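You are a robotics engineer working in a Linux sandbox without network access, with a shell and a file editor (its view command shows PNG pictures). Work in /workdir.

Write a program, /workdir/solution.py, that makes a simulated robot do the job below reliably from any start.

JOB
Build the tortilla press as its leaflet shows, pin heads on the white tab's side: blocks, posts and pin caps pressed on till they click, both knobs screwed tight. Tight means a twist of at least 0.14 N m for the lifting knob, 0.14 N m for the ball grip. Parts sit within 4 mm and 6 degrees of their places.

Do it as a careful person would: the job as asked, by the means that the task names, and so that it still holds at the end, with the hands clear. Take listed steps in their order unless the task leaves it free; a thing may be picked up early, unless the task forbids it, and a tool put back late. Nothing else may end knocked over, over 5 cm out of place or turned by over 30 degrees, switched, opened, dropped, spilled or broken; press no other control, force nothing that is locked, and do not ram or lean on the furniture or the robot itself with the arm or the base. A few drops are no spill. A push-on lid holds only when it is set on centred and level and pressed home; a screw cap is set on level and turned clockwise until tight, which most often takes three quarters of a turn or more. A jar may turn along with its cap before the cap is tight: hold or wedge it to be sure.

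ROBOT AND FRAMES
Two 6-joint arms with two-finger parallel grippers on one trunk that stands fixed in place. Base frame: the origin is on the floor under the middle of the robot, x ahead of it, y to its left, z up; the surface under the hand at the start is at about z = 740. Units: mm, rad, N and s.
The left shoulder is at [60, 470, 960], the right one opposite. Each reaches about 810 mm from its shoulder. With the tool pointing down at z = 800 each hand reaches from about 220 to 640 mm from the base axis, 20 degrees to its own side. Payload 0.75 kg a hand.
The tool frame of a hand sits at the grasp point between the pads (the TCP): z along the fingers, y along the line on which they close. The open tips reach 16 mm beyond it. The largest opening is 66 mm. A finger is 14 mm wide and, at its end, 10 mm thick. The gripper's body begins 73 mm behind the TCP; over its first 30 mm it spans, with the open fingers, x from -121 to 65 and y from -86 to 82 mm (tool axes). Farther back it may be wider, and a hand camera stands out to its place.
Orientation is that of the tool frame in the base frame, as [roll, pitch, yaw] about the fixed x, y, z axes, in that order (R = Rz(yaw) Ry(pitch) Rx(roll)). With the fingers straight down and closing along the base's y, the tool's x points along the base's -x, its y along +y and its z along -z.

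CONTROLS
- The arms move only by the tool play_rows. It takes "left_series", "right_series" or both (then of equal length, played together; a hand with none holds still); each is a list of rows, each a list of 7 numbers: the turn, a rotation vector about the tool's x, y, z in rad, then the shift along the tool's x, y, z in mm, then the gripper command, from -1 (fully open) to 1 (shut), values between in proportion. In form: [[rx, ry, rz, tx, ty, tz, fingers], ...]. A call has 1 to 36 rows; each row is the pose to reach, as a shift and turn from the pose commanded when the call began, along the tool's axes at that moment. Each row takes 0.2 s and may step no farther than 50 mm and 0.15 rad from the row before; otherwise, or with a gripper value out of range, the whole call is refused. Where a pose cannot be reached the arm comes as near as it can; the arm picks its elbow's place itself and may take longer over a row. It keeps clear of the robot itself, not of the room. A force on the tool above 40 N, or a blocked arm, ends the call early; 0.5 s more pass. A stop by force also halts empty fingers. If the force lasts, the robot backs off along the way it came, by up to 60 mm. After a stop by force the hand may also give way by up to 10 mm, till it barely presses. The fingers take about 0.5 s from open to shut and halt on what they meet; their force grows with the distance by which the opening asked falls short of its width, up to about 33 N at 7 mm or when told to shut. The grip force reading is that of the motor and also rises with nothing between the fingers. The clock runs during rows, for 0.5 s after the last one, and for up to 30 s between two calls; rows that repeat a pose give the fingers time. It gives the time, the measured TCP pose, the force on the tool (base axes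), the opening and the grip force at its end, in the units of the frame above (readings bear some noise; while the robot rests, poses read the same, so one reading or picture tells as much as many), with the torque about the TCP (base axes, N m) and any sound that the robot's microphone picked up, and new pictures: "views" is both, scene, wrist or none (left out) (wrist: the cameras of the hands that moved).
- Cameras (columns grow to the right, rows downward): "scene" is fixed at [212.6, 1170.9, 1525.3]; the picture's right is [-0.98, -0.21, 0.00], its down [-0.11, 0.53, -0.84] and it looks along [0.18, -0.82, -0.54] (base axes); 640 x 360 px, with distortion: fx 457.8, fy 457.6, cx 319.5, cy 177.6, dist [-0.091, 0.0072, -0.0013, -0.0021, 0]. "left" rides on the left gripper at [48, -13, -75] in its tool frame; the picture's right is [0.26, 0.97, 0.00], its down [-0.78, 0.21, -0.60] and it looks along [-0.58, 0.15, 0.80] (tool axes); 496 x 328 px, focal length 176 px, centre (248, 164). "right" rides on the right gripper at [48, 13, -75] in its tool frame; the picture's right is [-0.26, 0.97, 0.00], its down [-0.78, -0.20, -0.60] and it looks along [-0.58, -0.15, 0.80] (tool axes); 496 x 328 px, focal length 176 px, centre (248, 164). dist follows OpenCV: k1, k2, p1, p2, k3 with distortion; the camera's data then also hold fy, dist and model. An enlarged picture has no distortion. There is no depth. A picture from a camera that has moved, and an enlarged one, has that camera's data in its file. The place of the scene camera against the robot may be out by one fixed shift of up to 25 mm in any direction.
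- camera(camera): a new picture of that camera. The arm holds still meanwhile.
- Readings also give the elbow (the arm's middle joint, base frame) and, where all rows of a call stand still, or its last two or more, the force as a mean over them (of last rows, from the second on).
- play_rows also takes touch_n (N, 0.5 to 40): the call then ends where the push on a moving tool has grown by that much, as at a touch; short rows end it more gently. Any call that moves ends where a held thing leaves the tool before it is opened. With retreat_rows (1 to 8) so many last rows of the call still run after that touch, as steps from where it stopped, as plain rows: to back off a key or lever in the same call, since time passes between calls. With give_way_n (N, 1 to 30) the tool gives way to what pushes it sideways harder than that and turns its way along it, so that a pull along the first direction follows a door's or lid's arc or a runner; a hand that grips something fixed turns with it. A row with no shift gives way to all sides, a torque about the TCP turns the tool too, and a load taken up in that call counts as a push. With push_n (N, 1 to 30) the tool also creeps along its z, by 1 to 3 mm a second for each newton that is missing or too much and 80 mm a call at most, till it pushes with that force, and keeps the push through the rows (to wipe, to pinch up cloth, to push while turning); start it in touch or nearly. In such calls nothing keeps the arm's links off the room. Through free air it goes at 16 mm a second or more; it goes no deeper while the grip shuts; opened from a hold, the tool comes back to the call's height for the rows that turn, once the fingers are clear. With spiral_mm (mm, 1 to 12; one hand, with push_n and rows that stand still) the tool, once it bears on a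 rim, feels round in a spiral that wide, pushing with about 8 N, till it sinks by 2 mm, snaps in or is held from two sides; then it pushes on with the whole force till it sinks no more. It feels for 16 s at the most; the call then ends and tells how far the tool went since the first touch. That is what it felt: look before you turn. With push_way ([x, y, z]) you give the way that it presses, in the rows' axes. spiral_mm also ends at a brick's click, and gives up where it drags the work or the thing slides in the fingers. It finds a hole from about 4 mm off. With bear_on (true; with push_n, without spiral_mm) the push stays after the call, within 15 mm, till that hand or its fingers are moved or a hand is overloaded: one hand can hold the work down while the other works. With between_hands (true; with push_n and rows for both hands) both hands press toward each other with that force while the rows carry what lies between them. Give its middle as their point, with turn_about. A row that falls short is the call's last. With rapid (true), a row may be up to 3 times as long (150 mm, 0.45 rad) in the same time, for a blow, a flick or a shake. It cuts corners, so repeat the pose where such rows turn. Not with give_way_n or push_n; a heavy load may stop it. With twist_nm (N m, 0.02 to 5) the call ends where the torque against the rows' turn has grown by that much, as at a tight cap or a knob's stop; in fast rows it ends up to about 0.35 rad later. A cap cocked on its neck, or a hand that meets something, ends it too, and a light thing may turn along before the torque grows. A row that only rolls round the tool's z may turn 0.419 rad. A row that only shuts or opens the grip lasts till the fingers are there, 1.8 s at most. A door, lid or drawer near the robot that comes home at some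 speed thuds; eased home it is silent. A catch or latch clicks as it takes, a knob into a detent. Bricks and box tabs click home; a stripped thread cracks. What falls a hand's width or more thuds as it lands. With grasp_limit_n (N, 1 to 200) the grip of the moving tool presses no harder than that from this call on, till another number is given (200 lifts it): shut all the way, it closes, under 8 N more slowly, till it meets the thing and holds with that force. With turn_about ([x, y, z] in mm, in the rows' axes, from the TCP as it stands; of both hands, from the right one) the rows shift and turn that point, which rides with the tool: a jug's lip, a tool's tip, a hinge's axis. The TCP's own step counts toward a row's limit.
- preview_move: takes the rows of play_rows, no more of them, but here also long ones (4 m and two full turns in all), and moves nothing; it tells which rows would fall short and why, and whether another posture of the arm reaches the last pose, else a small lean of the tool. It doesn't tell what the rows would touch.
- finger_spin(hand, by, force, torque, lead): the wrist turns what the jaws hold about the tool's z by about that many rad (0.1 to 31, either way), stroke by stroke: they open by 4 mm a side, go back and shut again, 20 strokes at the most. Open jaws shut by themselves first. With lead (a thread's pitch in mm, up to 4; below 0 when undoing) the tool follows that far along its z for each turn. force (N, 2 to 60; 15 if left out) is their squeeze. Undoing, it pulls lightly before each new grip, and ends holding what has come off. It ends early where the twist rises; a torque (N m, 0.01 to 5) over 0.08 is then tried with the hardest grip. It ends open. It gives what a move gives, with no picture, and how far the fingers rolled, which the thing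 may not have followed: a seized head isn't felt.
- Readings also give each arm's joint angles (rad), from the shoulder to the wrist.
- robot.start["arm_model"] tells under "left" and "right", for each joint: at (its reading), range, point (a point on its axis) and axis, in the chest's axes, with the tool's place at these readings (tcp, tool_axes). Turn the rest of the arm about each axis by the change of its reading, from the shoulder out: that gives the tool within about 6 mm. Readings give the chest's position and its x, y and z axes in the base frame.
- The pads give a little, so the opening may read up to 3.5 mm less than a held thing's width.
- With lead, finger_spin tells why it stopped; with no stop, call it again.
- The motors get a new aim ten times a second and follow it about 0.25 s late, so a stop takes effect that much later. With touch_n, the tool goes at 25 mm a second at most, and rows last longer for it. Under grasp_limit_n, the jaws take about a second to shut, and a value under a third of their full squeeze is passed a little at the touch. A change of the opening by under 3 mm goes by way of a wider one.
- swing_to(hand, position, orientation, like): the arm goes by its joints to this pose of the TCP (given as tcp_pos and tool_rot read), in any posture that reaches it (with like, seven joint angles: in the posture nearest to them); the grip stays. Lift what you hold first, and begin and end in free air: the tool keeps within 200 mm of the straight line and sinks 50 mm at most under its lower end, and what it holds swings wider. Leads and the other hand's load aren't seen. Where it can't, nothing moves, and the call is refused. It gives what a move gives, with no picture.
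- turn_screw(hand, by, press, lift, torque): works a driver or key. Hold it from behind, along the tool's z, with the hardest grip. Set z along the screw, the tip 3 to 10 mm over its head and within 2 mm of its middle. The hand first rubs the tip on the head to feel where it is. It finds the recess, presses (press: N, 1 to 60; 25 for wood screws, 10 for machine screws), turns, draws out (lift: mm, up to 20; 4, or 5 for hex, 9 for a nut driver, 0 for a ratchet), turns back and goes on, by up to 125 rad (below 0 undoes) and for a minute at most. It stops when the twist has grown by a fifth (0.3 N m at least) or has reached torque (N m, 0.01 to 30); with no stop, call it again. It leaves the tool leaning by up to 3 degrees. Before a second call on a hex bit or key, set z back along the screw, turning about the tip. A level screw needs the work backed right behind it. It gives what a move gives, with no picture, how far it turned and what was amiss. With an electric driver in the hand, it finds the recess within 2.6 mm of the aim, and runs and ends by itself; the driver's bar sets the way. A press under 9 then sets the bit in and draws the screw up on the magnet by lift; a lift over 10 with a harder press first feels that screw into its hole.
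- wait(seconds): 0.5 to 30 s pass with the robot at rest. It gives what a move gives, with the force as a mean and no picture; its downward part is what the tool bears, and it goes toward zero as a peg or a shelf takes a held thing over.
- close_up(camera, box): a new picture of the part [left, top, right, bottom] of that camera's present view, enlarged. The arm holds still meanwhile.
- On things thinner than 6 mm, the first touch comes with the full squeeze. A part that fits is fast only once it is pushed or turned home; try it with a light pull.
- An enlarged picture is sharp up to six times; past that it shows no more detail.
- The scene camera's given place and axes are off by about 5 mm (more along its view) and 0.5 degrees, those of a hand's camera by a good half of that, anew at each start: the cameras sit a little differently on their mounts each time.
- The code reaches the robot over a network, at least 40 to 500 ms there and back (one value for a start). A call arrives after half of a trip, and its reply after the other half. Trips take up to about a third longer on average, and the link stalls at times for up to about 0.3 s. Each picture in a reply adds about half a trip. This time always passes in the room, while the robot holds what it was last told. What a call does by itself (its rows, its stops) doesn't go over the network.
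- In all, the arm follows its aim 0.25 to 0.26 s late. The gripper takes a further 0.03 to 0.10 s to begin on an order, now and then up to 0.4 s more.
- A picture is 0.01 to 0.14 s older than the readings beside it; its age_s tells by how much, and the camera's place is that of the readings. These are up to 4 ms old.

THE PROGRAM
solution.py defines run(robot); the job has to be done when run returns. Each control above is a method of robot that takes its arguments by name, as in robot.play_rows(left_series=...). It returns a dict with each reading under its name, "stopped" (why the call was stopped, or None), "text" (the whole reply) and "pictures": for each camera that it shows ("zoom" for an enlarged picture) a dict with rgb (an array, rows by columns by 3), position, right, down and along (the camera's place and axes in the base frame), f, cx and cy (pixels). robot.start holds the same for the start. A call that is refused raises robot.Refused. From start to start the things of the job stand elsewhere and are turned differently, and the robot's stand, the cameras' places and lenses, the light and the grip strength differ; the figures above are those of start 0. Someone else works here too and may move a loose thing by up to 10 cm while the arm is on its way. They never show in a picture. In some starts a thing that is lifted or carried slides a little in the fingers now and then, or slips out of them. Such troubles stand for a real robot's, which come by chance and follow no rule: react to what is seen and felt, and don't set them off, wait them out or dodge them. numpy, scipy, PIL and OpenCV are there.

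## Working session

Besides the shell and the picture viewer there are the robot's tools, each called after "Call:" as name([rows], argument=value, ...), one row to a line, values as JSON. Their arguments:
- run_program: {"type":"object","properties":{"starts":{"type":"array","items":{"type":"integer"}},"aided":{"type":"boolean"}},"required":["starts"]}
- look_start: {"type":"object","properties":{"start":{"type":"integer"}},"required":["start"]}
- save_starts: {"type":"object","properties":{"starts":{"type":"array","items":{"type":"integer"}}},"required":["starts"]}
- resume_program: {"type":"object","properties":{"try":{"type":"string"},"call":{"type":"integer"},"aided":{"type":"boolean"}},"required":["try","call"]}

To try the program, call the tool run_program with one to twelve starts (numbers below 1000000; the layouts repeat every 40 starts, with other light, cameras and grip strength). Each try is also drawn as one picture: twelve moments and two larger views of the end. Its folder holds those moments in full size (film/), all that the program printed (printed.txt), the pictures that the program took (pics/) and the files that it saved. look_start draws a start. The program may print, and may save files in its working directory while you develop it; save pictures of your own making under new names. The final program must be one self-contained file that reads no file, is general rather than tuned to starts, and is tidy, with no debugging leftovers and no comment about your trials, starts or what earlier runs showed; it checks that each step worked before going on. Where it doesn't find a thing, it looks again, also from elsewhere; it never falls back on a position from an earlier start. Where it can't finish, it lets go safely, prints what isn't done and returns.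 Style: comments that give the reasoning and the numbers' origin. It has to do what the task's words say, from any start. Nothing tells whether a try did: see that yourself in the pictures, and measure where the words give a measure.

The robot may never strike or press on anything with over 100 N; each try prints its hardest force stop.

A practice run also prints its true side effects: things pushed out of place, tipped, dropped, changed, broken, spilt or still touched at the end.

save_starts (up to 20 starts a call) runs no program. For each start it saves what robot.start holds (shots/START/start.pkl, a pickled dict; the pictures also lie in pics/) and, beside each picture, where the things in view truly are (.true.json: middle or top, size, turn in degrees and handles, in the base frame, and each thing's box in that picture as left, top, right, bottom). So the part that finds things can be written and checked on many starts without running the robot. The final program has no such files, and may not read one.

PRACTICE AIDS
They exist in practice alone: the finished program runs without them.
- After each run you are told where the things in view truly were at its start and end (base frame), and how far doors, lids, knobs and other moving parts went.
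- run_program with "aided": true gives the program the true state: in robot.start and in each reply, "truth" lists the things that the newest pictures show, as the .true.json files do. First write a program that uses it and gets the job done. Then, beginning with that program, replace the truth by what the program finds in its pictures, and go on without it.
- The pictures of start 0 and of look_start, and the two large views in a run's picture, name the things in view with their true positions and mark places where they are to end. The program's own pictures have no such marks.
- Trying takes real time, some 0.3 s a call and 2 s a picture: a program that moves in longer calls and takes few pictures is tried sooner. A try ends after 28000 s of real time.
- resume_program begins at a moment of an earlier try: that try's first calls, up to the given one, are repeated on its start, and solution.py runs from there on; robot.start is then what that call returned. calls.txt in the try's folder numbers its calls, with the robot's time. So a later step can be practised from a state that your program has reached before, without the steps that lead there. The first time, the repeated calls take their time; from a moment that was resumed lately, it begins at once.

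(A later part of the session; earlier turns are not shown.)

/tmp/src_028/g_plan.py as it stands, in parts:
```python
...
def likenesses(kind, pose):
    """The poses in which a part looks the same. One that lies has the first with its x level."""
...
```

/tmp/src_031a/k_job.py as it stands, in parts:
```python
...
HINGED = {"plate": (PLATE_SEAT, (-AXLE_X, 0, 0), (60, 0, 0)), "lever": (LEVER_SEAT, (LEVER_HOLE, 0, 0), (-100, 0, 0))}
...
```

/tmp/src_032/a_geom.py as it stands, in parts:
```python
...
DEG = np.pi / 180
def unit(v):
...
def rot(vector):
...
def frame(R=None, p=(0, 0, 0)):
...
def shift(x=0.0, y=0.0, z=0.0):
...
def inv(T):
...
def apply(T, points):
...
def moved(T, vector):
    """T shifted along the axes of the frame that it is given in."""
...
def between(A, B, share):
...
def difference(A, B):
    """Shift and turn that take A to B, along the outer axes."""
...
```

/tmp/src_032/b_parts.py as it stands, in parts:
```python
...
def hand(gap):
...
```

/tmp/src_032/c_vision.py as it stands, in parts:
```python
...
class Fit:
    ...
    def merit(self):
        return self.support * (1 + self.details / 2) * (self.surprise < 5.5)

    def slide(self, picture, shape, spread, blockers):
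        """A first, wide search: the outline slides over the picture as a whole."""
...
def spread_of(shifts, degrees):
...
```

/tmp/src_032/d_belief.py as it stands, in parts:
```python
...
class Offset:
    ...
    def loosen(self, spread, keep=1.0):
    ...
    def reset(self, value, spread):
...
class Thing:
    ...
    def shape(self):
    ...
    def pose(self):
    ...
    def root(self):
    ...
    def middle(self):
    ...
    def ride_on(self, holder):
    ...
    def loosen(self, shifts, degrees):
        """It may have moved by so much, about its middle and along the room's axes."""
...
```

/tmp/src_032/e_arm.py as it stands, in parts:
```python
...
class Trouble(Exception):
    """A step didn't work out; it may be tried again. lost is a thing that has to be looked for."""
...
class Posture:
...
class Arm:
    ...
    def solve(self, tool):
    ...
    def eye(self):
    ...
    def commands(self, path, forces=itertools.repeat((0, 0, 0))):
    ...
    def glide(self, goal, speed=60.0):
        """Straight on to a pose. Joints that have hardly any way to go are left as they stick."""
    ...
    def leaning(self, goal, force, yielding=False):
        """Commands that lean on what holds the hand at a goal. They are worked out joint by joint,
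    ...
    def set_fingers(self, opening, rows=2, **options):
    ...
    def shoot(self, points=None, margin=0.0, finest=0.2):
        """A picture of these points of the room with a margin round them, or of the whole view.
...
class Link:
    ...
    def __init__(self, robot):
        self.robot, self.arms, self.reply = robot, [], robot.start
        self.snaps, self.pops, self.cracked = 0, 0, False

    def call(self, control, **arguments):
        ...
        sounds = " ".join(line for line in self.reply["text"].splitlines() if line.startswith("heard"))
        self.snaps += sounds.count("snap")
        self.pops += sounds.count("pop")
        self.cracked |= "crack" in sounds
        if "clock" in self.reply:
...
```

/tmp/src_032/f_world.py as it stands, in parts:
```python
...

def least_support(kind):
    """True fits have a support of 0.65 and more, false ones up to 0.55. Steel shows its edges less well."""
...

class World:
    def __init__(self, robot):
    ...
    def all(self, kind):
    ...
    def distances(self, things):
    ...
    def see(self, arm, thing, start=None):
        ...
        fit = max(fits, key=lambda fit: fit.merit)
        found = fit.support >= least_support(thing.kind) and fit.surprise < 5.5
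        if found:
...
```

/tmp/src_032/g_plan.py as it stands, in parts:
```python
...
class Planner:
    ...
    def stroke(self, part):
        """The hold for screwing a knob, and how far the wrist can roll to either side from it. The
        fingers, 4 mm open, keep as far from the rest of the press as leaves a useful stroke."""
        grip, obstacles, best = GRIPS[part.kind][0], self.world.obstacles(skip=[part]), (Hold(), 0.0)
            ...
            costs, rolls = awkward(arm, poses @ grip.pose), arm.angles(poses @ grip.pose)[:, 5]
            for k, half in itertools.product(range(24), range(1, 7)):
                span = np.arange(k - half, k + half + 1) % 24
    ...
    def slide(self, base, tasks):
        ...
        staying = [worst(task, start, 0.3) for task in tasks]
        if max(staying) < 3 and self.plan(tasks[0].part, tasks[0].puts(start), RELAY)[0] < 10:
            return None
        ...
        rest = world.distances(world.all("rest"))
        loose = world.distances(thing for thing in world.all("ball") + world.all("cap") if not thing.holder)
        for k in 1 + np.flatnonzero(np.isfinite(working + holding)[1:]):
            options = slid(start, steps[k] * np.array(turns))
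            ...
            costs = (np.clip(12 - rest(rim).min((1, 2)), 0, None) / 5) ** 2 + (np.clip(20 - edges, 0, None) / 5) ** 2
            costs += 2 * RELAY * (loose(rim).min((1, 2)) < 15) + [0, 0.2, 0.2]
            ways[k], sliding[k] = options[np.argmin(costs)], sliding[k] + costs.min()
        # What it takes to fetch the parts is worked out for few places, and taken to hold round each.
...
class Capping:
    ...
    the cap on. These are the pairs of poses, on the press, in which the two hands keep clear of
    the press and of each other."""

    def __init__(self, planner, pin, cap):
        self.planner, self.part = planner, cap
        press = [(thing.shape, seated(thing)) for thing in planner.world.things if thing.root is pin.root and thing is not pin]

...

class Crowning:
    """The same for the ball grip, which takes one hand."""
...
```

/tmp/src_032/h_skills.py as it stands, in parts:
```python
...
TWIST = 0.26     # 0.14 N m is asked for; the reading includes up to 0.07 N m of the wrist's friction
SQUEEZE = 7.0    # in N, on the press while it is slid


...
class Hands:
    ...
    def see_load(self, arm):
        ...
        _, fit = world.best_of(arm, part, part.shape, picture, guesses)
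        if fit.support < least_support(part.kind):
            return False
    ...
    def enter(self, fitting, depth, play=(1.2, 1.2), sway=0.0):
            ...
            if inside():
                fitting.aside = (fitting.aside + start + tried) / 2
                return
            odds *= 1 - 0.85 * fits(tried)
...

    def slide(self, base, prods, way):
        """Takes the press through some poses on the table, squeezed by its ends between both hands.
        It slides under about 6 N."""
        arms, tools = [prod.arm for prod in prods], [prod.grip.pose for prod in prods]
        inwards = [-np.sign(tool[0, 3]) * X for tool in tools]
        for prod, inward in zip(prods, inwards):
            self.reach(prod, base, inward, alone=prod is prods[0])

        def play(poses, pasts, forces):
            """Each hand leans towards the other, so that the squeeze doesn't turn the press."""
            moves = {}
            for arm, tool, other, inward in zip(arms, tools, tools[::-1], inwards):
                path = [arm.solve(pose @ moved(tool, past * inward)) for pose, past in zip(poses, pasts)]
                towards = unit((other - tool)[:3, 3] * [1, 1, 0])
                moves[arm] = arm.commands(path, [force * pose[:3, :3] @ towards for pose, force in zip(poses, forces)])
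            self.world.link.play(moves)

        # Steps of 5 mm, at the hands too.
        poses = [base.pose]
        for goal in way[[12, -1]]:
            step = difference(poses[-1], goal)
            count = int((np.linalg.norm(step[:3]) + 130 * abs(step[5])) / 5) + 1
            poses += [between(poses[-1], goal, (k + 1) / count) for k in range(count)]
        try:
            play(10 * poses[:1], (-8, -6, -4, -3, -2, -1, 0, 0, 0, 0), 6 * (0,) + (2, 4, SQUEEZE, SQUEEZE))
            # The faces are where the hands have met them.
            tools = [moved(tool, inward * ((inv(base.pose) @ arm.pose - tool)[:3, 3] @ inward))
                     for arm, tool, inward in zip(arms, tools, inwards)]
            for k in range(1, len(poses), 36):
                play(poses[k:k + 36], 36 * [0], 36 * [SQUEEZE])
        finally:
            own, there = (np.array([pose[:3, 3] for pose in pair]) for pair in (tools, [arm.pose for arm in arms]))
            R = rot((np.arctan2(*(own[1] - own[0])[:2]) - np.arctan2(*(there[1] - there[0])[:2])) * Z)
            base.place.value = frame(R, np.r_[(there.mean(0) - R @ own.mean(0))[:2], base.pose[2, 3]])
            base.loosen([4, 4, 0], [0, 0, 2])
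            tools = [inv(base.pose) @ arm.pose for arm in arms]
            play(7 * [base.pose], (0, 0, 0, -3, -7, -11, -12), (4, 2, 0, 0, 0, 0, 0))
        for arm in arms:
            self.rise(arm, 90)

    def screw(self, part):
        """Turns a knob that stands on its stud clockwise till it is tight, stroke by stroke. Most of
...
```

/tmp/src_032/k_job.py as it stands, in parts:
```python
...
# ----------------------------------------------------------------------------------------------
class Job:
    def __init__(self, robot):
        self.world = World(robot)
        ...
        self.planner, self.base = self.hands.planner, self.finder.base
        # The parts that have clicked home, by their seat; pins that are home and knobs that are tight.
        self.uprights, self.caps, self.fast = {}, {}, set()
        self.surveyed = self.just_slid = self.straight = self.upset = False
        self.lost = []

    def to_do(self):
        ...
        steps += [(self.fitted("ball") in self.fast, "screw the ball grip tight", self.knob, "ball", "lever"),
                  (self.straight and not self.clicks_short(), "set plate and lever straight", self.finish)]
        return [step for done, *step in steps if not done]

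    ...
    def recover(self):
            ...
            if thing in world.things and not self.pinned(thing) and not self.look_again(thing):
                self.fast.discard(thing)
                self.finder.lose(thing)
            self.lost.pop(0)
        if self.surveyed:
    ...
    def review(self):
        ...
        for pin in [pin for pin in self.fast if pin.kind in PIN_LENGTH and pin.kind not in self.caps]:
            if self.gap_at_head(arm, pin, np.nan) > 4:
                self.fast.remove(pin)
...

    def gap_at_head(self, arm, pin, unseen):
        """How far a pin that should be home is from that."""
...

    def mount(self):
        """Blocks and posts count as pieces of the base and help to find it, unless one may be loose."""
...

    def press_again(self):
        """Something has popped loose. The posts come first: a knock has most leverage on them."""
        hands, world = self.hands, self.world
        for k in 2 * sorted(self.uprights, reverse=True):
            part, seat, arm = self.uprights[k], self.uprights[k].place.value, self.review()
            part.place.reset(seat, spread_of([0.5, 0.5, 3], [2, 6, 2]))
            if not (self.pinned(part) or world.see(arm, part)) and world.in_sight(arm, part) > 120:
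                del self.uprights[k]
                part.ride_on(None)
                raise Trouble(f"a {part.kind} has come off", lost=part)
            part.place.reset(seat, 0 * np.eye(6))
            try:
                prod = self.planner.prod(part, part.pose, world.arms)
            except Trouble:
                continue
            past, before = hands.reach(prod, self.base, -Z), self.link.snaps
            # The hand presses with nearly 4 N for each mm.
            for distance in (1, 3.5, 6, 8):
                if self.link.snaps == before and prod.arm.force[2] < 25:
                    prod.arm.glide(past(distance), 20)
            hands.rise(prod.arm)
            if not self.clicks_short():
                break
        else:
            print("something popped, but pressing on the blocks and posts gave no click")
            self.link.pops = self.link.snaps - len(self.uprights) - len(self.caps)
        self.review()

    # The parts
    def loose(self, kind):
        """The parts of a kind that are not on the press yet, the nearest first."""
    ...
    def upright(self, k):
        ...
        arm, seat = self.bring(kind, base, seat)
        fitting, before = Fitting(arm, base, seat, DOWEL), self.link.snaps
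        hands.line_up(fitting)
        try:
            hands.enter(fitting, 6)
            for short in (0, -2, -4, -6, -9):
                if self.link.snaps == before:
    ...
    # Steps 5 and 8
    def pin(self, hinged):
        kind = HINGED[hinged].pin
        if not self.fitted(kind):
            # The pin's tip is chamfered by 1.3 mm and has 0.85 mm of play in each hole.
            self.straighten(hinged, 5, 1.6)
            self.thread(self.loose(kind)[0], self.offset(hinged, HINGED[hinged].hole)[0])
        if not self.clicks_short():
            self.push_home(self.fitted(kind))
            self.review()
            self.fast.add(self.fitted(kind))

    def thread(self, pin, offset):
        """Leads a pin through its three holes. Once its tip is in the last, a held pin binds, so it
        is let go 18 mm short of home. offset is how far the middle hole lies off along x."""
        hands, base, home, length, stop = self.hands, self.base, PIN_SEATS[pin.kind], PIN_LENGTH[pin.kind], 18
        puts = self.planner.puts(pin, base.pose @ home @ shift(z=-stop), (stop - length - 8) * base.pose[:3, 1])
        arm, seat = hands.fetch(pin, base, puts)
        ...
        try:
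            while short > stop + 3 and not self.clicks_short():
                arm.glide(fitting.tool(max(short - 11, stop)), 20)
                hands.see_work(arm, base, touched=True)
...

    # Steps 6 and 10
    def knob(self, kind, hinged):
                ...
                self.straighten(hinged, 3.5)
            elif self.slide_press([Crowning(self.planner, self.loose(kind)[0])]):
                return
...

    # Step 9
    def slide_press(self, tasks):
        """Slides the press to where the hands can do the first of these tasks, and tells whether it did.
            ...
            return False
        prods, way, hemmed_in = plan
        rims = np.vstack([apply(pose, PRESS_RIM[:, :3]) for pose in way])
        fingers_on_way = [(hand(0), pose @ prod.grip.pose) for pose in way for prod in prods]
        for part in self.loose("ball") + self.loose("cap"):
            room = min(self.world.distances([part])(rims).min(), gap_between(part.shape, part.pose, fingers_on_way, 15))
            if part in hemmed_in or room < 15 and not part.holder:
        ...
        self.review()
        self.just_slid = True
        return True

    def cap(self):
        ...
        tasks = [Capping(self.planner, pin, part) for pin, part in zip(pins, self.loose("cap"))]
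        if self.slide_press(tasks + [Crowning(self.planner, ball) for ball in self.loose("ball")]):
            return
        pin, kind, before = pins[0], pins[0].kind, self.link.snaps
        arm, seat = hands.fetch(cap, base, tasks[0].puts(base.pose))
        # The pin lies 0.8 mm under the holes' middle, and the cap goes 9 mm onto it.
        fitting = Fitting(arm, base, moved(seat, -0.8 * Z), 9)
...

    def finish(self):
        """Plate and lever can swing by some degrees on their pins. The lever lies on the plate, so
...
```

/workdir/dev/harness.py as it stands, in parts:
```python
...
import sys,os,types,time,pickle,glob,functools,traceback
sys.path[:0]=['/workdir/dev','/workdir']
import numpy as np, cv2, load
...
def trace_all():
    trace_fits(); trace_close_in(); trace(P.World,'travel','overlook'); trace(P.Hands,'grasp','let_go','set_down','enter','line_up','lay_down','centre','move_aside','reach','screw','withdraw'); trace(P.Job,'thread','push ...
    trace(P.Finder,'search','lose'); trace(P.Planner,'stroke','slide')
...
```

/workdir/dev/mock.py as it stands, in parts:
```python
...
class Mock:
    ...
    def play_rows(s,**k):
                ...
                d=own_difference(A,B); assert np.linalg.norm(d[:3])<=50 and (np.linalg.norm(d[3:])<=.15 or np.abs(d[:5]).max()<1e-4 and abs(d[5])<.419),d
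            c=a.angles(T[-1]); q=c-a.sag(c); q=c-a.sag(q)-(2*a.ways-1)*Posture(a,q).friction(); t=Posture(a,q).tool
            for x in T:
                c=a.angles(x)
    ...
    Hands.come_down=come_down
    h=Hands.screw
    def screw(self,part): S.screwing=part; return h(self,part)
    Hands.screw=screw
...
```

```bash
cd /workdir; cat > /tmp/e1.py <<'E'
import sys; sys.path.insert(0,'/workdir/dev')
from ed import *
# E: merit
sub('src/c_vision.py','''        return self.support * (1 + self.details / 2) * (self.surprise < 5.5)''',
'''        """A crease can pass for an outline, so of two fits that are nearly as good the likelier wins."""
        return self.support * (1 + self.details / 2) * np.exp(-self.surprise ** 2 / 200) * (self.surprise < 5.5)''')
# A: support
cut('src/f_world.py','def least_support(kind):','class World:','''def least_support(thing):
    """True fits have a support of 0.62 and more, false ones up to 0.57. A pin's long, bright shank
    shows its edges less well, but on the press only its ends are seen."""
    return 0.35 if thing.kind in PIN_LENGTH and thing.root.kind != "base" else 0.58


''')
sub('src/f_world.py','least_support(thing.kind) and fit','least_support(thing) and fit')
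sub('src/i_find.py','least_support(thing.kind)','least_support(thing)')
sub('src/h_skills.py','least_support(part.kind)','least_support(part)')
sub('src/h_skills.py','''                fitting.aside = (fitting.aside + start + tried) / 2
''','''                # It is in, so it is nearly where it belongs, whatever the pictures say.
                now = fitting.miss()[:2]
                fitting.aside = now + np.clip((fitting.aside + start + tried) / 2 - now, -1.5, 1.5)
''')
# F
sub('src/g_plan.py','''        fingers, 4 mm open, keep as far from the rest of the press as leaves a useful stroke."""''',
'''        fingers, 4 mm open, keep as far from the rest of the press as leaves a useful stroke. The wrist's
        axis is up to 2 mm off the stud's, so a long stroke on the ball would lever the posts off."""''',
'range(24), range(1, 7))','range(24), range(1, 3 if part.kind == "ball" else 7))')
# B
cut('src/g_plan.py','class Crowning:',None,'''class Placing:
    """The same for a part that takes one hand: the long pin or the ball grip. It comes to its seat
    on the press from a place before it."""

    def __init__(self, planner, part, seat, before, easy=3.0):
        self.planner, self.part, self.seat, self.before, self.easy = planner, part, seat, before, easy
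        seats, grips = likenesses(part.kind, seat), GRIPS[part.kind]
        self.tools = seats[::3] @ grips[0].pose if part.kind == "ball" else seats[0] @ [grip.pose for grip in grips if not grip.cost]

    def costs(self, poses):
        poses = poses[..., None, :, :]
        return 2 * np.min([np.maximum(awkward(arm, poses @ self.tools), awkward(arm, poses @ shift(*self.before) @ self.tools)).min(-1)
                           for arm in self.planner.world.arms], 0)

    def puts(self, pose):
        return self.planner.puts(self.part, pose @ self.seat, pose[:3, :3] @ self.before)
''')
sub('src/g_plan.py','''    the press and of each other."""

    def __init__(self, planner, pin, cap):
        self.planner, self.part = planner, cap
''','''    the press and of each other. At a cost below easy, there is no need to look for a better place."""

    def __init__(self, planner, pin, cap):
        self.planner, self.part, self.easy = planner, cap, 3.0
''',
'''        if max(staying) < 3 and self.plan''','''        if all(stay < task.easy for task, stay in zip(tasks, staying)) and self.plan''',
'''        loose = world.distances(thing for thing in world.all("ball") + world.all("cap") if not thing.holder)
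''','''        loose = [world.distances([thing]) for thing in world.things if not thing.holder and thing.kind in GRIPS]
''',
'''            costs += 2 * RELAY * (loose(rim).min((1, 2)) < 15) + [0, 0.2, 0.2]
''','''            costs += 2 * RELAY * sum(part(rim).min((1, 2)) < 15 for part in loose) + np.array([0, 0.2, 0.2])
''')
# D
sub('src/h_skills.py','''SQUEEZE = 7.0    # in N, on the press while it is slid
''','''SQUEEZE = 10.0   # in N, on the press while it is slid
DRAG = 6.0       # in N: it slides under about that much; its feet stand 110 mm from its middle
''')
cut('src/h_skills.py','    def slide(self, base, prods, way):','    def screw(self, part):','''    def slide(self, base, prods, way):
        """Takes the press through some poses on the table, squeezed by its ends between both hands."""
        arms, tools = [prod.arm for prod in prods], [prod.grip.pose for prod in prods]
        inwards = [-np.sign(tool[0, 3]) * X for tool in tools]
        for prod, inward in zip(prods, inwards):
            self.reach(prod, base, inward, alone=prod is prods[0])

        def play(poses, pasts, squeezes, motion=np.zeros(6)):
            """Each hand leans towards the other, so that the squeeze doesn't turn the press. The arms
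            give way by up to 3.5 mm for each N, so each also leans by its half of the table's drag."""
            moves, drag = {}, DRAG * motion / (np.linalg.norm(motion * [1, 1, 1, 0, 0, 110]) + 1e-9)
            for arm, tool, other, inward in zip(arms, tools, tools[::-1], inwards):
                span = (other - tool)[:3, 3] * [1, 1, 0]
                couple = np.cross(span, Z) * drag[5] * 110 ** 2 / (span @ span)
                path = [arm.solve(pose @ moved(tool, past * inward)) for pose, past in zip(poses, pasts)]
                forces = [pose[:3, :3] @ (squeeze * unit(span) + couple) + drag[:3] / 2 for pose, squeeze in zip(poses, squeezes)]
                aims = arm.commands(path, forces)
                moves[arm] = [between(arm.command, aims[0], share) for share in (1 / 3, 2 / 3)] + aims
            self.world.link.play(moves)

        def feel():
            """The press is where the hands are. Tells by how much they are too near each other, or too far."""
            own, there = (np.array([pose[:2, 3] for pose in pair]) for pair in (tools, [arm.pose for arm in arms]))
            R = rot((np.arctan2(*(own[1] - own[0])) - np.arctan2(*(there[1] - there[0]))) * Z)
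            base.place.value = frame(R, np.r_[there.mean(0) - R[:2, :2] @ own.mean(0), base.pose[2, 3]])
            return abs(np.linalg.norm(there[1] - there[0]) - np.linalg.norm(own[1] - own[0]))

        try:
            play(10 * [base.pose], (-8, -6, -4, -3, -2, -1, 0, 0, 0, 0), 5 * (0,) + (2, 4, 7, SQUEEZE, SQUEEZE))
            # The faces are where the hands have met them.
            tools = [moved(tool, inward * ((inv(base.pose) @ arm.pose - tool)[:3, 3] @ inward))
                     for arm, tool, inward in zip(arms, tools, inwards)]
            start, lead, most = base.pose, np.zeros(3), np.array([15, 15, 8])
            for goal in way[[12, -1]]:
                # Legs of 40 mm at the most, at the hands too. The aim leads by what the press has trailed.
                motion = difference(start, goal)
                legs = int((np.linalg.norm(motion[:3]) + 130 * abs(motion[5])) / 40) + 1
                for poses in np.split(np.array([between(start, goal, share) for share in np.linspace(0, 1, 8 * legs + 1)[1:]]), legs):
                    play([slid(pose, lead) for pose in poses], 8 * [0], 8 * [SQUEEZE], motion)
                    if feel() > 12:
                        raise Trouble("the press has slipped from between the hands")
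                    lead = np.clip(lead + 0.6 * difference(base.pose, poses[-1])[[0, 1, 5]] / (1, 1, DEG), -most, most)
                start = goal
        finally:
            feel()
            base.loosen([4, 4, 0], [0, 0, 2])
            tools = [inv(base.pose) @ arm.pose for arm in arms]
            play(7 * [base.pose], (0, 0, 0, -3, -7, -11, -12), (6, 3, 0, 0, 0, 0, 0))
        for arm in arms:
            self.rise(arm, 90)

''')
E
python3 /tmp/e1.py; sed -n 1,80p src/a_geom.py
```

```text
import collections
import contextlib
import copy
import functools
import itertools

import cv2
import numpy as np
from scipy.spatial import ConvexHull

# ----------------------------------------------------------------------------------------------
# Poses: 4 x 4 matrices, in mm and rad
# ----------------------------------------------------------------------------------------------
X, Y, Z = np.eye(3)
DEG = np.pi / 180


def unit(v):
    v = np.asarray(v, float)
    return v / np.maximum(np.linalg.norm(v, axis=-1, keepdims=True), 1e-12)


def rot(vector):
    return cv2.Rodrigues(np.asarray(vector, float))[0]


def rotvec(R):
    w = np.array([R[2, 1] - R[1, 2], R[0, 2] - R[2, 0], R[1, 0] - R[0, 1]]) / 2
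    sin, cos = np.linalg.norm(w), (np.trace(R[:3, :3]) - 1) / 2
    if cos < -0.99:
        return cv2.Rodrigues(np.ascontiguousarray(R[:3, :3]))[0].ravel()
    return w * (np.arctan2(sin, cos) / sin if sin > 1e-9 else 1.0)


def frame(R=None, p=(0, 0, 0)):
    T = np.eye(4)
    if R is not None:
        T[:3, :3] = R
    T[:3, 3] = p
    return T


def shift(x=0.0, y=0.0, z=0.0):
    return frame(None, (x, y, z))


def turn(vector):
    return frame(rot(vector))


def inv(T):
    return frame(T[:3, :3].T, -T[:3, :3].T @ T[:3, 3])


def apply(T, points):
    return np.asarray(points, float) @ T[:3, :3].T + T[:3, 3]


def moved(T, vector):
    """T shifted along the axes of the frame that it is given in."""
    return frame(T[:3, :3], T[:3, 3] + vector)


def square(R):
    u, _, vt = np.linalg.svd(np.asarray(R, float))
    return u @ vt


def between(A, B, share):
    return frame(A[:3, :3] @ rot(share * rotvec(A[:3, :3].T @ B[:3, :3])),
                 A[:3, 3] + share * (B[:3, 3] - A[:3, 3]))


def difference(A, B):
    """Shift and turn that take A to B, along the outer axes."""
    return np.r_[B[:3, 3] - A[:3, 3], rotvec(B[:3, :3] @ A[:3, :3].T)]


def wrap(angle, period=2 * np.pi):
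    return (angle + period / 2) % period - period / 2
```

```bash
cd /workdir; cat > /tmp/e2.py <<'E'
import sys; sys.path.insert(0,'/workdir/dev')
from ed import *
sub('src/h_skills.py','''            for arm, tool, other, inward in zip(arms, tools, tools[::-1], inwards):
                span = (other - tool)[:3, 3] * [1, 1, 0]
                couple = np.cross(span, Z) * drag[5] * 110 ** 2 / (span @ span)
''','''            force = drag[:3] @ poses[-1][:3, :3]
            torque = drag[5] * 110 ** 2 - np.cross(sum(tools)[:3, 3] / 2, force)[2]
            for arm, tool, other, inward in zip(arms, tools, tools[::-1], inwards):
                span = (other - tool)[:3, 3] * [1, 1, 0]
                half = force / 2 + np.cross(span, Z) * torque / (span @ span)
''','''(squeeze * unit(span) + couple) + drag[:3] / 2 for''','''(squeeze * unit(span) + half) for''')
J='src/k_job.py'
sub(J,'''        self.surveyed = self.just_slid = self.straight = self.upset = False
        self.lost = []
''','''        self.surveyed = self.pressed = self.straight = self.upset = False
        self.lost, self.slides = [], 0
''',
'''                  (self.straight and not self.clicks_short(), "set plate and lever straight", self.finish)]
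''','''                  (self.pressed and not self.clicks_short(), "make sure of the blocks and posts", self.press_again),
                  (self.straight, "set plate and lever straight", self.finish)]
''',
'''                self.fast.discard(thing)
''','''                self.fast.discard(thing)
                self.caps = {kind: cap for kind, cap in self.caps.items() if cap is not thing}
''',
'''self.gap_at_head(arm, pin, np.nan) > 4''','''self.gap_at_head(arm, pin) > 4''')
cut(J,'    def gap_at_head(self','    def mount(self','''    def gap_at_head(self, arm, pin):
        """How far a pin on the press is from home; nan if it doesn't show anywhere along its holes."""
        world, seat, slack = self.world, PIN_SEATS[pin.kind], spread_of([0.5, 0.3, 4], [0.4, 0.5, 0.1])
        places = [seat @ shift(0, 0.8, -gap) for gap in range(1, 50, 8)]

        def found_near(place):
            """A few edges fit anywhere, also where the head would be sunk in the wood."""
            pin.place.reset(place, slack)
            return world.see(arm, pin) and (inv(seat) @ pin.place.value)[2, 3] < 2.5

        if not found_near(places[0]):
            poses = [self.base.pose @ place for place in places]
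            picture = arm.shoot(np.vstack([apply(pose, pin.shape.corners) for pose in poses]), 5)
            _, fit = world.best_of(arm, pin, pin.shape, picture, [(pose, world.expect(arm, pin)[2]) for pose in poses])
            along = (inv(poses[0]) @ arm.eye @ fit.pose)[2, 3]
            if fit.support < least_support(pin) or not found_near(places[0] @ shift(z=along)):
                pin.place.reset(places[0], slack)
                return np.nan
        return -(inv(seat) @ pin.place.value)[2, 3]

    def clicks_short(self):
        return self.link.clicks < len(self.uprights) + len(self.caps)

''')
cut(J,'    def press_again(self','    # The parts\n','''    def press_again(self):
        """Presses on posts and blocks till what has popped loose is back, or at the end on each of them,
        since the microphone can miss a pop. The posts come first: a knock has most leverage on them."""
        hands, world, link, popped = self.hands, self.world, self.link, self.clicks_short()
        for k in (1 + popped) * sorted(self.uprights, reverse=True):
            part, seat, arm = self.uprights[k], self.uprights[k].place.value, self.review()
            part.place.reset(seat, spread_of([0.5, 0.5, 3], [2, 6, 2]))
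            if popped and not (self.pinned(part) or world.see(arm, part)) and world.in_sight(arm, part) > 120:
                del self.uprights[k]
                part.ride_on(None)
                raise Trouble(f"a {part.kind} has come off", lost=part)
            part.place.reset(seat, 0 * np.eye(6))
            try:
                prod = self.planner.prod(part, part.pose, world.arms)
            except Trouble:
                continue
            past, before = hands.reach(prod, self.base, -Z), link.snaps
            for distance in (4, 7):
                if link.snaps == before and prod.arm.force[2] < FIRM:
                    prod.arm.glide(past(distance), 20)
            hands.rise(prod.arm)
            if popped and not self.clicks_short():
                break
        if popped or not self.clicks_short():
            unexplained, link.clicks = self.clicks_short(), len(self.uprights) + len(self.caps)
            self.pressed, arm = not popped, self.review()
            for cap in self.caps.values() if unexplained else ():
                hands.spot(arm, cap)

''')
cut(J,'''            for short in (0, -2, -4, -6, -9):''','''        finally:''','''            for short in (-4.5, -7.5):
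                if self.link.snaps == before and arm.force[2] < FIRM:
                    arm.glide(fitting.tool(short), 20)
            if self.link.snaps == before:
                hands.look_at(fitting, touched=True)
                # The microphone can miss a click.
                if fitting.short() < 2 and arm.force[2] > 18:
                    self.link.count(snaps=1)
''')
cut(J,'    def pin(self, hinged):','    def thread(self','''    def pin(self, hinged):
        kind = HINGED[hinged].pin
        if not self.fitted(kind):
            # The hand has to be as far out as the pin is long. That is at the end of its reach if the tab faces away.
            task = Placing(self.planner, self.loose(kind)[0], PIN_SEATS[kind] @ shift(z=-LET_GO), (LET_GO - PIN_LENGTH[kind] - 8) * Y, 5.0)
            if self.slide_press([task]):
                return
            # The pin's tip is chamfered by 1.3 mm and has 0.85 mm of play in each hole.
            self.straighten(hinged, 5, 1.6)
            self.thread(task, self.offset(hinged, HINGED[hinged].hole)[0])
        if not self.clicks_short():
            self.push_home(self.fitted(kind))
            self.review()
            self.fast.add(self.fitted(kind))

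''')
cut(J,'    def thread(self','        hands.line_up(fitting)','''    def thread(self, task, offset):
        """Leads a pin through its three holes. offset is how far the middle one lies off along x."""
        hands, base, pin = self.hands, self.base, task.part
        home, length = PIN_SEATS[pin.kind], PIN_LENGTH[pin.kind]
        arm, seat = hands.fetch(pin, base, task.puts(base.pose))
        fitting = Fitting(arm, base, seat @ shift(z=LET_GO), length, (0, 0, length), Z)
''')
cut(J,'''        try:
            while short > stop + 3''','    # Steps 6 and 10','''        try:
            # If something pops loose, the pin goes only as far as it must to lie safely.
            while short > (2 * LET_GO if self.clicks_short() else LET_GO + 3):
                arm.glide(fitting.tool(max(short - 11, LET_GO)), 20)
                hands.see_work(arm, base, touched=True)
                before, short = short, fitting.short()
                fitting.aside = (aside + middle) * short / length
                if short > max(before - 5, 2 * LET_GO if self.clicks_short() else LET_GO + 3):
                    if not wiggles:
                        raise Trouble(f"the {pin.kind} sticks")
                    fitting.aside = fitting.aside + wiggles.pop()
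                    arm.glide(fitting.tool(short + 4), 20)
                    short = fitting.short()
        except Trouble:
            # A pin that slips from the fingers now stays in its holes.
            if not arm.held:
                leave()
            raise
        hands.let_go(arm, base, 6)
        leave()
        hands.rise(arm)

    def push_home(self, pin):
        """With the shut fingers, and gently: 3 N sideways can pop a post off."""
        hands, base, seat = self.hands, self.base, PIN_SEATS[pin.kind]
        for tries in range(4):
            short = -(inv(seat) @ pin.place.value)[2, 3]
            prod = self.planner.prod(pin, base.pose @ seat, self.world.arms)
            prod.pose = prod.pose @ shift(z=-short)
            arm, past = prod.arm, hands.reach(prod, base, Y)
            arm.glide(past(short + 0.5 + tries), 20)
            arm.glide(past(short - 12))
            pin.place.value = seat
            hands.rise(arm, 40)
            arm.opening = 50.0
            hands.rise(arm, 20)
            if self.find_pin(arm, pin) < 2.5:
                return
        raise Trouble(f"the {pin.kind} doesn't go home")

    def find_pin(self, arm, pin):
        """The gap at a pin's head, seen from where the hand is or else from other sides."""
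        head = apply(self.base.pose @ PIN_SEATS[pin.kind], -HEAD * Z)
        others = (self.world.overlook(head, 170, self.world.arms, heading) for heading in (0, 110, -110))
        for arm in filter(None, itertools.chain([arm], others)):
            self.hands.see_work(arm, self.base, touched=True)
            gap = self.gap_at_head(arm, pin)
            if np.isfinite(gap):
                return gap
        pin.ride_on(None)
        raise Trouble(f"the {pin.kind} is not in its holes", lost=pin)

''')
sub(J,'''[Crowning(self.planner, self.loose(kind)[0])]''','''self.crowning()''',
'''tasks + [Crowning(self.planner, ball) for ball in self.loose("ball")]''','''tasks + self.crowning()''')
cut(J,'    # Step 9\n','        prods, way, hemmed_in = plan','''    def crowning(self):
        return [Placing(self.planner, ball, LEVER_SEAT @ shift(*LEVER_STUD), 40 * Z) for ball in self.loose("ball")]

    # Step 9
    def slide_press(self, tasks):
        """Slides the press to where the hands can do the first of these tasks, and tells whether it did.
        That shakes its parts, so the step begins anew. After two slides it is tried as the press stands."""
        plan = self.planner.slide(self.base, tasks) if self.slides < 2 else None
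        self.slides = self.slides + 1 if plan else 0
        if plan is None:
            return False
''')
sub(J,'''        for part in self.loose("ball") + self.loose("cap"):
''','''        for part in [part for kind in GRIPS for part in self.loose(kind)]:
''','''        self.just_slid = True
''','''        if np.linalg.norm(difference(self.base.pose, way[-1]) * [1, 1, 0, 0, 0, 150]) < 15:
            self.slides = 2
''',
'''        pin, kind, before = pins[0], pins[0].kind, self.link.snaps
''','''        pin, kind, clicks = pins[0], pins[0].kind, self.link.clicks
''')
cut(J,'''        # The pin lies 0.8 mm under the holes' middle, and''','    def finish(self','''        # The pin lies 0.8 mm under the holes' middle. The cap goes 9 mm onto it, but the pin can give way
        # by 2.5 mm: the other hand stays that far from its head, or it would pop the post off.
        fitting, on = Fitting(arm, base, moved(seat, -0.8 * Z), 9 - 2.5), False
        hands.line_up(fitting)
        prod = self.planner.prod(pin, base.pose @ PIN_SEATS[kind], [self.world.other(arm)], [(hand(21), fitting.tool(0))])
        backer, past = prod.arm, hands.reach(prod, base, Y, alone=False)
        try:
            backer.glide(past(-2.5), 20)
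            hands.enter(fitting, 5, (1.6, 1.6))
            on = self.pinch(fitting, backer, past, clicks)
        finally:
            # Drawn off again, a cap that may be on would take the pin and the post along.
            if arm.load and (on or self.link.clicks > clicks):
                self.caps[kind] = cap
                cap.holder, arm.held, arm.load = base, None, None
                cap.place.reset(fitting.seat, spread_of(0.7, 0.5))
                arm.set_fingers(arm.gap + 6)
            backer.glide(past(-14))
            hands.rise(backer)
        if kind not in self.caps:
            raise Trouble(f"the cap doesn't click onto the {kind}")
        hands.rise(arm)

    def pinch(self, fitting, backer, past, clicks):
        """Both hands lean on the pin harder and harder, till there are more clicks than before. Tells
        whether the cap is on. Till it clicks, mostly under 4 N, it stands 4 mm farther out; the hands
        share that, so that neither cap nor head bears on the wood."""
        arm, link, snaps, ahead, out = fitting.arm, self.link, self.link.snaps, -1.5, 0.0
        for force in (4, 7, 10, 13, 17, 21):
            # After a pop, a snap may be the post's, so the cap gets enough to be sure.
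            if link.clicks > clicks or link.snaps > snaps and force > 13:
                break
            link.play({arm: arm.leaning(fitting.tool(1), force * fitting.way),
                       backer: backer.leaning(past(ahead), -force * fitting.way, yielding=True)})
            out = (backer.pose - past(0))[:3, 3] @ fitting.way
            ahead = min(ahead + np.clip(0.7 * (out - 2), -1.5, 1.5), 1.5)
        # The microphone can miss a click; the hands' distance tells whether the cap is on the pin's tip.
        if link.clicks <= clicks and link.snaps == snaps and fitting.short() + out < 4:
            link.count(snaps=1)
        link.play({each: each.leaning(each.pose, 0 * X, yielding=True) for each in (arm, backer)})
        return link.snaps > snaps

''')
sub(J,'''class Job:
''','''FIRM = 22.0      # in N. Blocks and posts click at 4 to 12 N; a hand presses with nearly 4 N for each mm.
LET_GO = 18.0    # once its tip is in the last hole, a held pin binds; it is let go so many mm short of home


class Job:
''')
sub('src/e_arm.py','''        self.snaps, self.pops, self.cracked = 0, 0, False
''','''        self.snaps, self.clicks, self.cracked = 0, 0, False

    def count(self, snaps, pops=0):
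        self.snaps, self.clicks = self.snaps + snaps, self.clicks + snaps - pops
''','''        self.snaps += sounds.count("snap")
        self.pops += sounds.count("pop")
''','''        self.count(sounds.count("snap"), sounds.count("pop"))
''')
E
python3 /tmp/e2.py; grep -n "pops\|Crowning\|just_slid" src/*.py dev/harness.py dev/mock.py
```

```text
src/e_arm.py:334:    a part snaps as it clicks home, and pops if it comes loose again."""
src/e_arm.py:340:    def count(self, snaps, pops=0):
src/e_arm.py:341:        self.snaps, self.clicks = self.snaps + snaps, self.clicks + snaps - pops
src/k_job.py:317:            # If something pops loose, the pin goes only as far as it must to lie safely.
```

```bash
cd /workdir; cat > /tmp/e3.py <<'E'
import sys; sys.path.insert(0,'/workdir/dev')
from ed import *
J='src/k_job.py'
sub('src/e_arm.py','''
    def count(self, snaps, pops=0):
        self.snaps, self.clicks = self.snaps + snaps, self.clicks + snaps - pops
''','','''        self.count(sounds.count("snap"), sounds.count("pop"))
''','''        self.snaps += sounds.count("snap")
        self.clicks += sounds.count("snap") - sounds.count("pop")
''')
sub(J,'''                # The microphone can miss a click.
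                if fitting.short() < 2 and arm.force[2] > 18:
                    self.link.count(snaps=1)
        finally:
            if self.link.snaps > before and arm.load:
''','''                # The microphone can miss a click. The count is one short then, so all are pressed again.
                down = fitting.short() < 2 and arm.force[2] > 18
        finally:
            if arm.load and (down or self.link.snaps > before):
''','''        fitting, before = Fitting(arm, base, seat, DOWEL), self.link.snaps
''','''        fitting, before, down = Fitting(arm, base, seat, DOWEL), self.link.snaps, False
''','''        # The microphone can miss a click; the hands' distance tells whether the cap is on the pin's tip.
        if link.clicks <= clicks and link.snaps == snaps and fitting.short() + out < 4:
            link.count(snaps=1)
        link.play({each: each.leaning(each.pose, 0 * X, yielding=True) for each in (arm, backer)})
        return link.snaps > snaps
''','''        # If no click was heard, the hands' distance tells: it is 9 mm more with the cap stuck on the pin's tip.
        on = link.snaps > snaps or fitting.short() + out < 5
        link.play({each: each.leaning(each.pose, 0 * X, yielding=True) for each in (arm, backer)})
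        return on
''','''        try:
            # If something pops loose, the pin goes only as far as it must to lie safely.
            while short > (2 * LET_GO if self.clicks_short() else LET_GO + 3):
''','''        def far_enough():
            """If something has popped loose, it goes only as far as it must to lie safely."""
            return 2 * LET_GO if self.clicks_short() else LET_GO + 3

        try:
            while short > far_enough():
''','''max(before - 5, 2 * LET_GO if self.clicks_short() else LET_GO + 3)''','''max(before - 5, far_enough())''',
'''            poses = [self.base.pose @ place for place in places]
''','''            pin.place.reset(places[0], slack)
            poses = [self.base.pose @ place for place in places]
''')
E
python3 /tmp/e3.py; sed -i "s/trace(P.Job,'thread','push_home',/trace(P.Job,'thread','push_home','gap_at_head','find_pin','pinch',/" dev/harness.py
(python3 dev/mock.py 4 8 2 & python3 dev/mock.py 7 13 9; wait) 2>&1 | tail -30
```

```text
press cap 2 on: the press has slipped from between the hands
The tortilla press is built.
7 522 1141 cpu 102
corner [ 269. -251.] base [357. 122.]
press cap 1 on: the press has slipped from between the hands
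press cap 2 on: the press has slipped from between the hands
The tortilla press is built.
8 514 1130 cpu 83
corner [ 281. -206.] base [379. 157.]
press cap 2 on: the press has slipped from between the hands
press cap 2 on: the press has slipped from between the hands
press cap 2 on: no hand can take the cap to its place
press cap 2 on: the press has slipped from between the hands
press cap 2 on: the press has slipped from between the hands
press cap 2 on: no hand can take the cap to its place
press cap 2 on: the press has slipped from between the hands
press cap 2 on: no hand can push the long pin
Not done: press cap 2 on; screw the ball grip tight; make sure of the blocks and posts; set plate and lever straight
13 417 956 cpu 108
corner [ 245. -227.] base [405.  98.]
press cap 1 on: the press has slipped from between the hands
press cap 1 on: the press has slipped from between the hands
The tortilla press is built.
2 502 1109 cpu 80
corner [ 254. -251.] base [427. 119.]
press cap 1 on: the press has slipped from between the hands
press cap 1 on: the press has slipped from between the hands
press cap 2 on: the press has slipped from between the hands
The tortilla press is built.
9 505 1109 cpu 74
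```

```bash
cd /workdir; python3 - <<'E'
import sys; sys.path.insert(0,'/workdir/dev')
from ed import *
sub('dev/mock.py','''; t=Posture(a,q).tool
''','''
            if 'slide' in [x.name for x in traceback.extract_stack()] and sum('series' in x for x in k)==2: q=a.last_path[-1]
            t=Posture(a,q).tool
''','''    h=Hands.screw
''','''    cm=Arm.commands
    def commands(self,path,*a): self.last_path=path; return cm(self,path,*a)
    Arm.commands=commands
    h=Hands.screw
''')
E
(python3 dev/mock.py 4 8 2 & python3 dev/mock.py 7 13 9; wait) 2>&1 | tail -30; for n in 4 8 2 7 13 9; do echo == $n; grep -E '#### step|SLIDE|move_aside|plan long.*True' /tmp/mock/$n.txt | grep -A3 -E "step pin plate|step cap" | cut -c1-220; done
```

```text
corner [ 233. -245.] base [428. 129.]
The tortilla press is built.
4 478 1037 cpu 44
corner [ 230. -245.] base [418. 113.]
The tortilla press is built.
7 494 1073 cpu 53
corner [ 269. -251.] base [357. 122.]
The tortilla press is built.
8 503 1093 cpu 44
corner [ 281. -206.] base [379. 157.]
The tortilla press is built.
13 491 1061 cpu 43
corner [ 245. -227.] base [405.  98.]
The tortilla press is built.
2 493 1092 cpu 47
corner [ 254. -251.] base [427. 119.]
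The tortilla press is built.
9 484 1047 cpu 42
== 4
 114  251.8 #### step pin plate
 126  280.6  plan long pin19 7.0 left width 17  0.7/37 > 3.2/34 [488.7  40.1 774. ]z[-1.   -0.05  0.  ] True cpu 0.3
 153  342.2 #### step knob knob plate
 238  511.6 #### step lever
--
 289  628.6 #### step cap
 289  628.6  SLIDE to [368.  69.] 113.0 via [398.  99.] [('left', array([130., -47.,  23.]), array([-0.41,  0.23, -0.88]), np.float64(0.2)), ('right', array([-127.,   58.,   22.]), array([ 0.,  0., -1.]), np.float64(0.0)
 305  675.4 #### step cap
 337  752.6 #### step cap
 358  808.4 #### step knob ball lever
 474 1030.0 #### step finish
== 8
 103  224.6 #### step pin plate
 115  251.2  plan long pin19 4.5 left width 17  1.1/27 > 1.7/24 [413.  30. 774.]z[-1.  0.  0.] True cpu 0.3
 143  315.6 #### step knob knob plate
 240  521.8 #### step lever
--
 291  638.6 #### step cap
 291  638.6  SLIDE to [377.  42.] 100.0 via [367.  82.] [('left', array([128., -59.,  23.]), array([-0.21,  0.12, -0.97]), np.float64(0.1)), ('right', array([-128.,  -59.,   23.]), array([ 0.21,  0.12, -0.97]), np.float6
 307  684.0 #### step cap
 340  760.6 #### step cap
 372  832.4 #### step knob ball lever
 499 1086.0 #### step finish
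== 2
  90  192.8 #### step pin plate
 102  218.8  plan long pin19 3.7 left width 17  0.7/9 > 1.5/12 [350.6 191.  774. ]z[ 1.   -0.02  0.  ] True cpu 0.2
 129  281.8 #### step knob knob plate
 225  479.2 #### step lever
--
 278  603.6 #### step cap
 278  603.6  SLIDE to [395.  98.] -51.0 via [400.  98.] [('left', array([-127.,  -58.,   22.]), array([ 0.,  0., -1.]), np.float64(0.0)), ('right', array([128., -59.,  23.]), array([-0.21,  0.12, -0.97]), np.float64(0.1)
 294  645.6 #### step cap
 328  731.4 #### step cap
 362  816.8 #### step knob ball lever
 489 1085.4 #### step finish
== 7
 103  220.6 #### step pin plate
 115  246.4  plan long pin19 3.2 left width 17  0.3/3 > 1.4/0 [365.2 206.9 774. ]z[ 1.   -0.03  0.  ] True cpu 0.2
 142  309.0 #### step knob knob plate
 240  506.2 #### step lever
--
 280  596.2 #### step cap
 280  596.2  SLIDE to [378.  93.] -62.0 via [398. 103.] [('left', array([-127.,  -58.,   22.]), array([ 0.,  0., -1.]), np.float64(0.0)), ('right', array([128., -59.,  23.]), array([-0.21,  0.12, -0.97]), np.float64(0.1)
 296  637.8 #### step cap
 330  725.0 #### step cap
 363  808.8 #### step knob ball lever
 490 1066.2 #### step finish
== 13
  99  208.2 #### step pin plate
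 110  231.2  plan long pin19 3.2 left width 17  0.3/3 > 1.4/0 [341.6 258.  774. ]z[ 0.98 -0.19  0.  ] True cpu 0.1
 136  280.0 #### step knob knob plate
 234  477.8 #### step lever
--
 274  569.8 #### step cap
 307  656.4 #### step cap
 307  656.4  SLIDE to [429. 157.] -41.0 via [404. 157.] [('left', array([-127.,  -58.,   22.]), array([ 0.,  0., -1.]), np.float64(0.0)), ('right', array([129., -49.,  23.]), array([-0.23,  0.41, -0.88]), np.float64(1.3)
 326  711.0 #### step cap
 360  799.0 #### step knob ball lever
 487 1055.2 #### step finish
== 9
  90  193.2 #### step pin plate
 102  219.2  plan long pin19 3.2 left width 17  0.3/3 > 1.4/0 [369.4 210.  774. ]z[1.   0.02 0.  ] True cpu 0.2
 129  281.6 #### step knob knob plate
 227  483.0 #### step lever
--
 267  573.2 #### step cap
 267  573.2  SLIDE to [427. 179.] -29.0 via [427. 149.] [('left', array([-127.,  -58.,   22.]), array([ 0.,  0., -1.]), np.float64(0.0)), ('right', array([128., -52.,  23.]), array([ 0.  ,  0.67, -0.74]), np.float64(1.3)
 285  621.4 #### step cap
 319  701.0 #### step cap
 353  786.6 #### step knob ball lever
 480 1041.2 #### step finish
```

```bash
cd /workdir; grep -A16 -E "step pin plate" /tmp/mock/4.txt | cut -c1-200; grep -B2 -A45 -m1 -E "plan long pin.*True" runs/032_start4/trace.txt | grep -v "fit " | cut -c1-220
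```

```text
 114  251.8 #### step pin plate
 114  251.8 slide_press  (Placing)
 114  251.8  slide  base8 (Placing)
 114  251.8   plan long pin19 8.9 right width 17  0.3/12 > 0.3/9 [378.1 -71.4 748.5]z[-0.95  0.31 -0.05] False cpu 0.4
 114  251.8  = False
 114  251.8 straighten  plate 5 1.60
 114  251.8 thread  Placing 0.02
 114  251.8  plan long pin19 8.9 right width 17  0.3/12 > 0.3/9 [378.1 -71.4 748.5]z[-0.95  0.31 -0.05] False cpu 0.4
 114  251.8  grasp  long pin19 Hold
 114  251.8   travel  left [ 330.  440. 1010.]z[ 0.  0. -1.]
 115  255.2   travel  right [454.5 -46.8 824.1]z[ 0.21 -0.02 -0.98]
 117  261.0   close_in right [454.5 -46.8 788.1]z[ 0.21 -0.02 -0.98] None 0.0/-0.0/0.0 [0. 0. 0.] trim [-0.  0.  0. -0.  0. -0.] F [0. 0. 0.]
 118  263.2   close_in right [454.5 -46.8 788.1]z[ 0.21 -0.02 -0.98] None 0.0/-0.0/0.0 [0. 0. 0.] trim [-0.  0.  0. -0.  0. -0.] F [0. 0. 0.]
 119  264.8   glide right [454.5 -46.8 769.1]z[ 0.21 -0.02 -0.98] left [0. 0. 0.] F [0. 0. 0.] 
 120  265.8   fingers right 0 gap 16.5
 121  267.6  glide right [454.3 -47.  798.4]z[ 0.21 -0.02 -0.98] left [0.1 0.1 0.1] F [0. 0. 0.] 
 121  267.6  set_down  right [378.1 -71.4 748.5]z[-0.95  0.31 -0.05]
 278  442.9   glide right [392.6 -84.1 813.6]z[-0.15  0.05 -0.99] left [0.2 0.3 0.9] F [ 1.   1.4 -6.1] 
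 279  442.9  plan long pin19 9.6 left width 17  0.8/37 > 4.4/34 [493.8  36.7 773.4]z[-1.   -0.06  0.01] True cpu 0.3
 279  442.9  grasp  long pin19 Hold
 279  442.9   travel  right [ 330. -440. 1010.]z[ 0.  0. -1.]
 280  449.2   travel  left [384.1 -81.5 814. ]z[ 0.57 -0.18 -0.8 ]
 283  458.7   close_in left [384.4 -82.  781.3]z[ 0.56 -0.18 -0.81] None 1.7/-3.7/0.4 [ 1.7 -0.1  3.7] trim [ 1.  0. -1. -5.  4.  1.] F [-4.2 10.7  4.2]
 285  461.6   close_in left [384.7 -82.3 780.5]z[ 0.55 -0.18 -0.81] None 0.1/-1.9/0.2 [-0.  -0.1  1.9] trim [ 2. -3.  1. -7.  3.  3.] F [-4.3 10.6  3.2]
 286  463.4   glide left [384.7 -82.3 757.5]z[ 0.55 -0.18 -0.81] left [ 0.1  1.1 -2.8] F [-3.8  8.7  5.5] 
 287  464.8      truth long pin [345.0, -67.0, 747.0] -109.0 93 [734.0, 759.0]
 287  464.8   fingers left 0 gap 15.6
 288  466.8  glide left [384.1 -84.1 790. ]z[ 0.56 -0.18 -0.81] left [1.3 0.5 0.6] F [  5.3 -14.7  -6.8] 
 289  466.8  line_up  Fitting
 289  466.8   travel  left [572.1  41.7 812.3]z[ 0.56  0.03 -0.83]
 293  473.5   close_in left [571.9  41.8 786.9]z[ 0.58  0.03 -0.81] None 0.5/0.6/0.5 [-0.6 -0.5  0.1] trim [ 1. -7. 10. -4. -5.  4.] F [ 11.4 -13.1  -6.4]
 295  473.5  enter  Fitting 8 (2 2)
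 296  476.8   close_in left [566.6  41.6 787.4]z[ 0.59  0.04 -0.81] None 0.4/0.1/0.1 [-0.1 -0.2 -0.3] trim [ 1. -7. 10. -5. -5.  7.] F [ 14.  -16.   -6.6]
 297  478.6      truth block [463.0, 39.0, 775.0] -86.0 0 [762.0, 788.0]
 297  478.6   glide left [555.6  40.9 787.4]z[ 0.59  0.04 -0.81] left [-5.6 -4.  -3.3] F [ 15.8 -16.6  -5.6] miss [  1.6  -2.9 -83.9] turn [-0.3 -1.2  1. ]
 298  480.2      truth plate [428.0, 114.0, 783.0] 93.0 0 [764.0, 802.0]
 298  480.2      truth block [403.0, 35.0, 775.0] -86.0 0 [762.0, 788.0]
 298  480.2   glide left [554.6  40.9 787.4]z[ 0.59  0.04 -0.81] left [-5.8 -4.5 -3.7] F [ 6.6 -4.7 -6.5] miss [  1.6  -3.  -83.2] turn [-0.4 -1.5  1.2]
 300  482.3   glide left [567.7  41.4 787.4]z[ 0.59  0.03 -0.81] left [ 2.7  2.8 -1.7] F [-10.6  12.    1.6] miss [ -3.1  -1.3 -88.3] turn [-0.3 -0.2  0.5]
 306  492.6   close_in left [565.5  41.3 788.3]z[ 0.6   0.03 -0.8 ] None 1.0/-0.8/0.3 1.1/-0.4/0.3 0.9/0.7/0.2 0.2/-0.3/0.2 [0.3 0.  0.2] trim [-0. -4.  2.  0. -1.  0.] F [ 10.7 -11.7  -5.4]
 307  494.6      truth base [427.0, 129.0, 756.0] 93.0 0 [740.0, 772.0]
 307  494.6      truth block [403.0, 36.0, 775.0] -86.0 0 [762.0, 788.0]
 307  494.6   glide left [554.5  40.7 788.4]z[ 0.6   0.03 -0.8 ] left [-6.6 -5.3 -4.4] F [11.3 -9.4 -5.6] miss [  3.   -3.7 -85. ] turn [-0.5 -1.1  0.7]
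 308  496.4   glide left [553.5  40.7 788.4]z[ 0.6   0.03 -0.8 ] left [-7.5 -5.7 -5.1] F [ 8.7 -8.1 -4.4] miss [  3.   -4.1 -85. ] turn [-0.7 -1.4  0.9]
 310  498.6   glide left [567.1  41.4 788.3]z[ 0.6   0.03 -0.8 ] left [ 1.8  2.5 -1.8] F [-10.5  12.2   2. ] miss [ -2.5  -1.8 -89.1] turn [0.  0.  0.6]
 313  501.9   close_in left [565.2  41.5 789.9]z[ 0.58  0.02 -0.82] None 0.6/-0.1/0.2 [ 0.1 -0.4  0.5] trim [ 1. -2. -3.  0.  3. -3.] F [ 10.7 -12.6  -6.1]
 314  503.7   glide left [554.3  40.9 790. ]z[ 0.58  0.02 -0.82] left [-6.9 -5.1 -3.3] F [ 16.4 -15.8  -5.4] miss [  3.   -2.8 -85.3] turn [-0.3 -1.1  0.4]
 315  505.5   glide left [553.3  40.9 790. ]z[ 0.58  0.02 -0.82] left [-7.3 -5.4 -4.5] F [ 15.7 -15.6  -6. ] miss [  3.1  -3.5 -84.8] turn [-0.7 -1.1  0.7]
 317  507.6   glide left [567.4  41.9 789.9]z[ 0.58  0.02 -0.82] left [ 1.6  3.1 -1.2] F [-6.2  7.6  1.7] miss [ -3.3  -1.1 -89.2] turn [-0.  -0.1  0.3]
```

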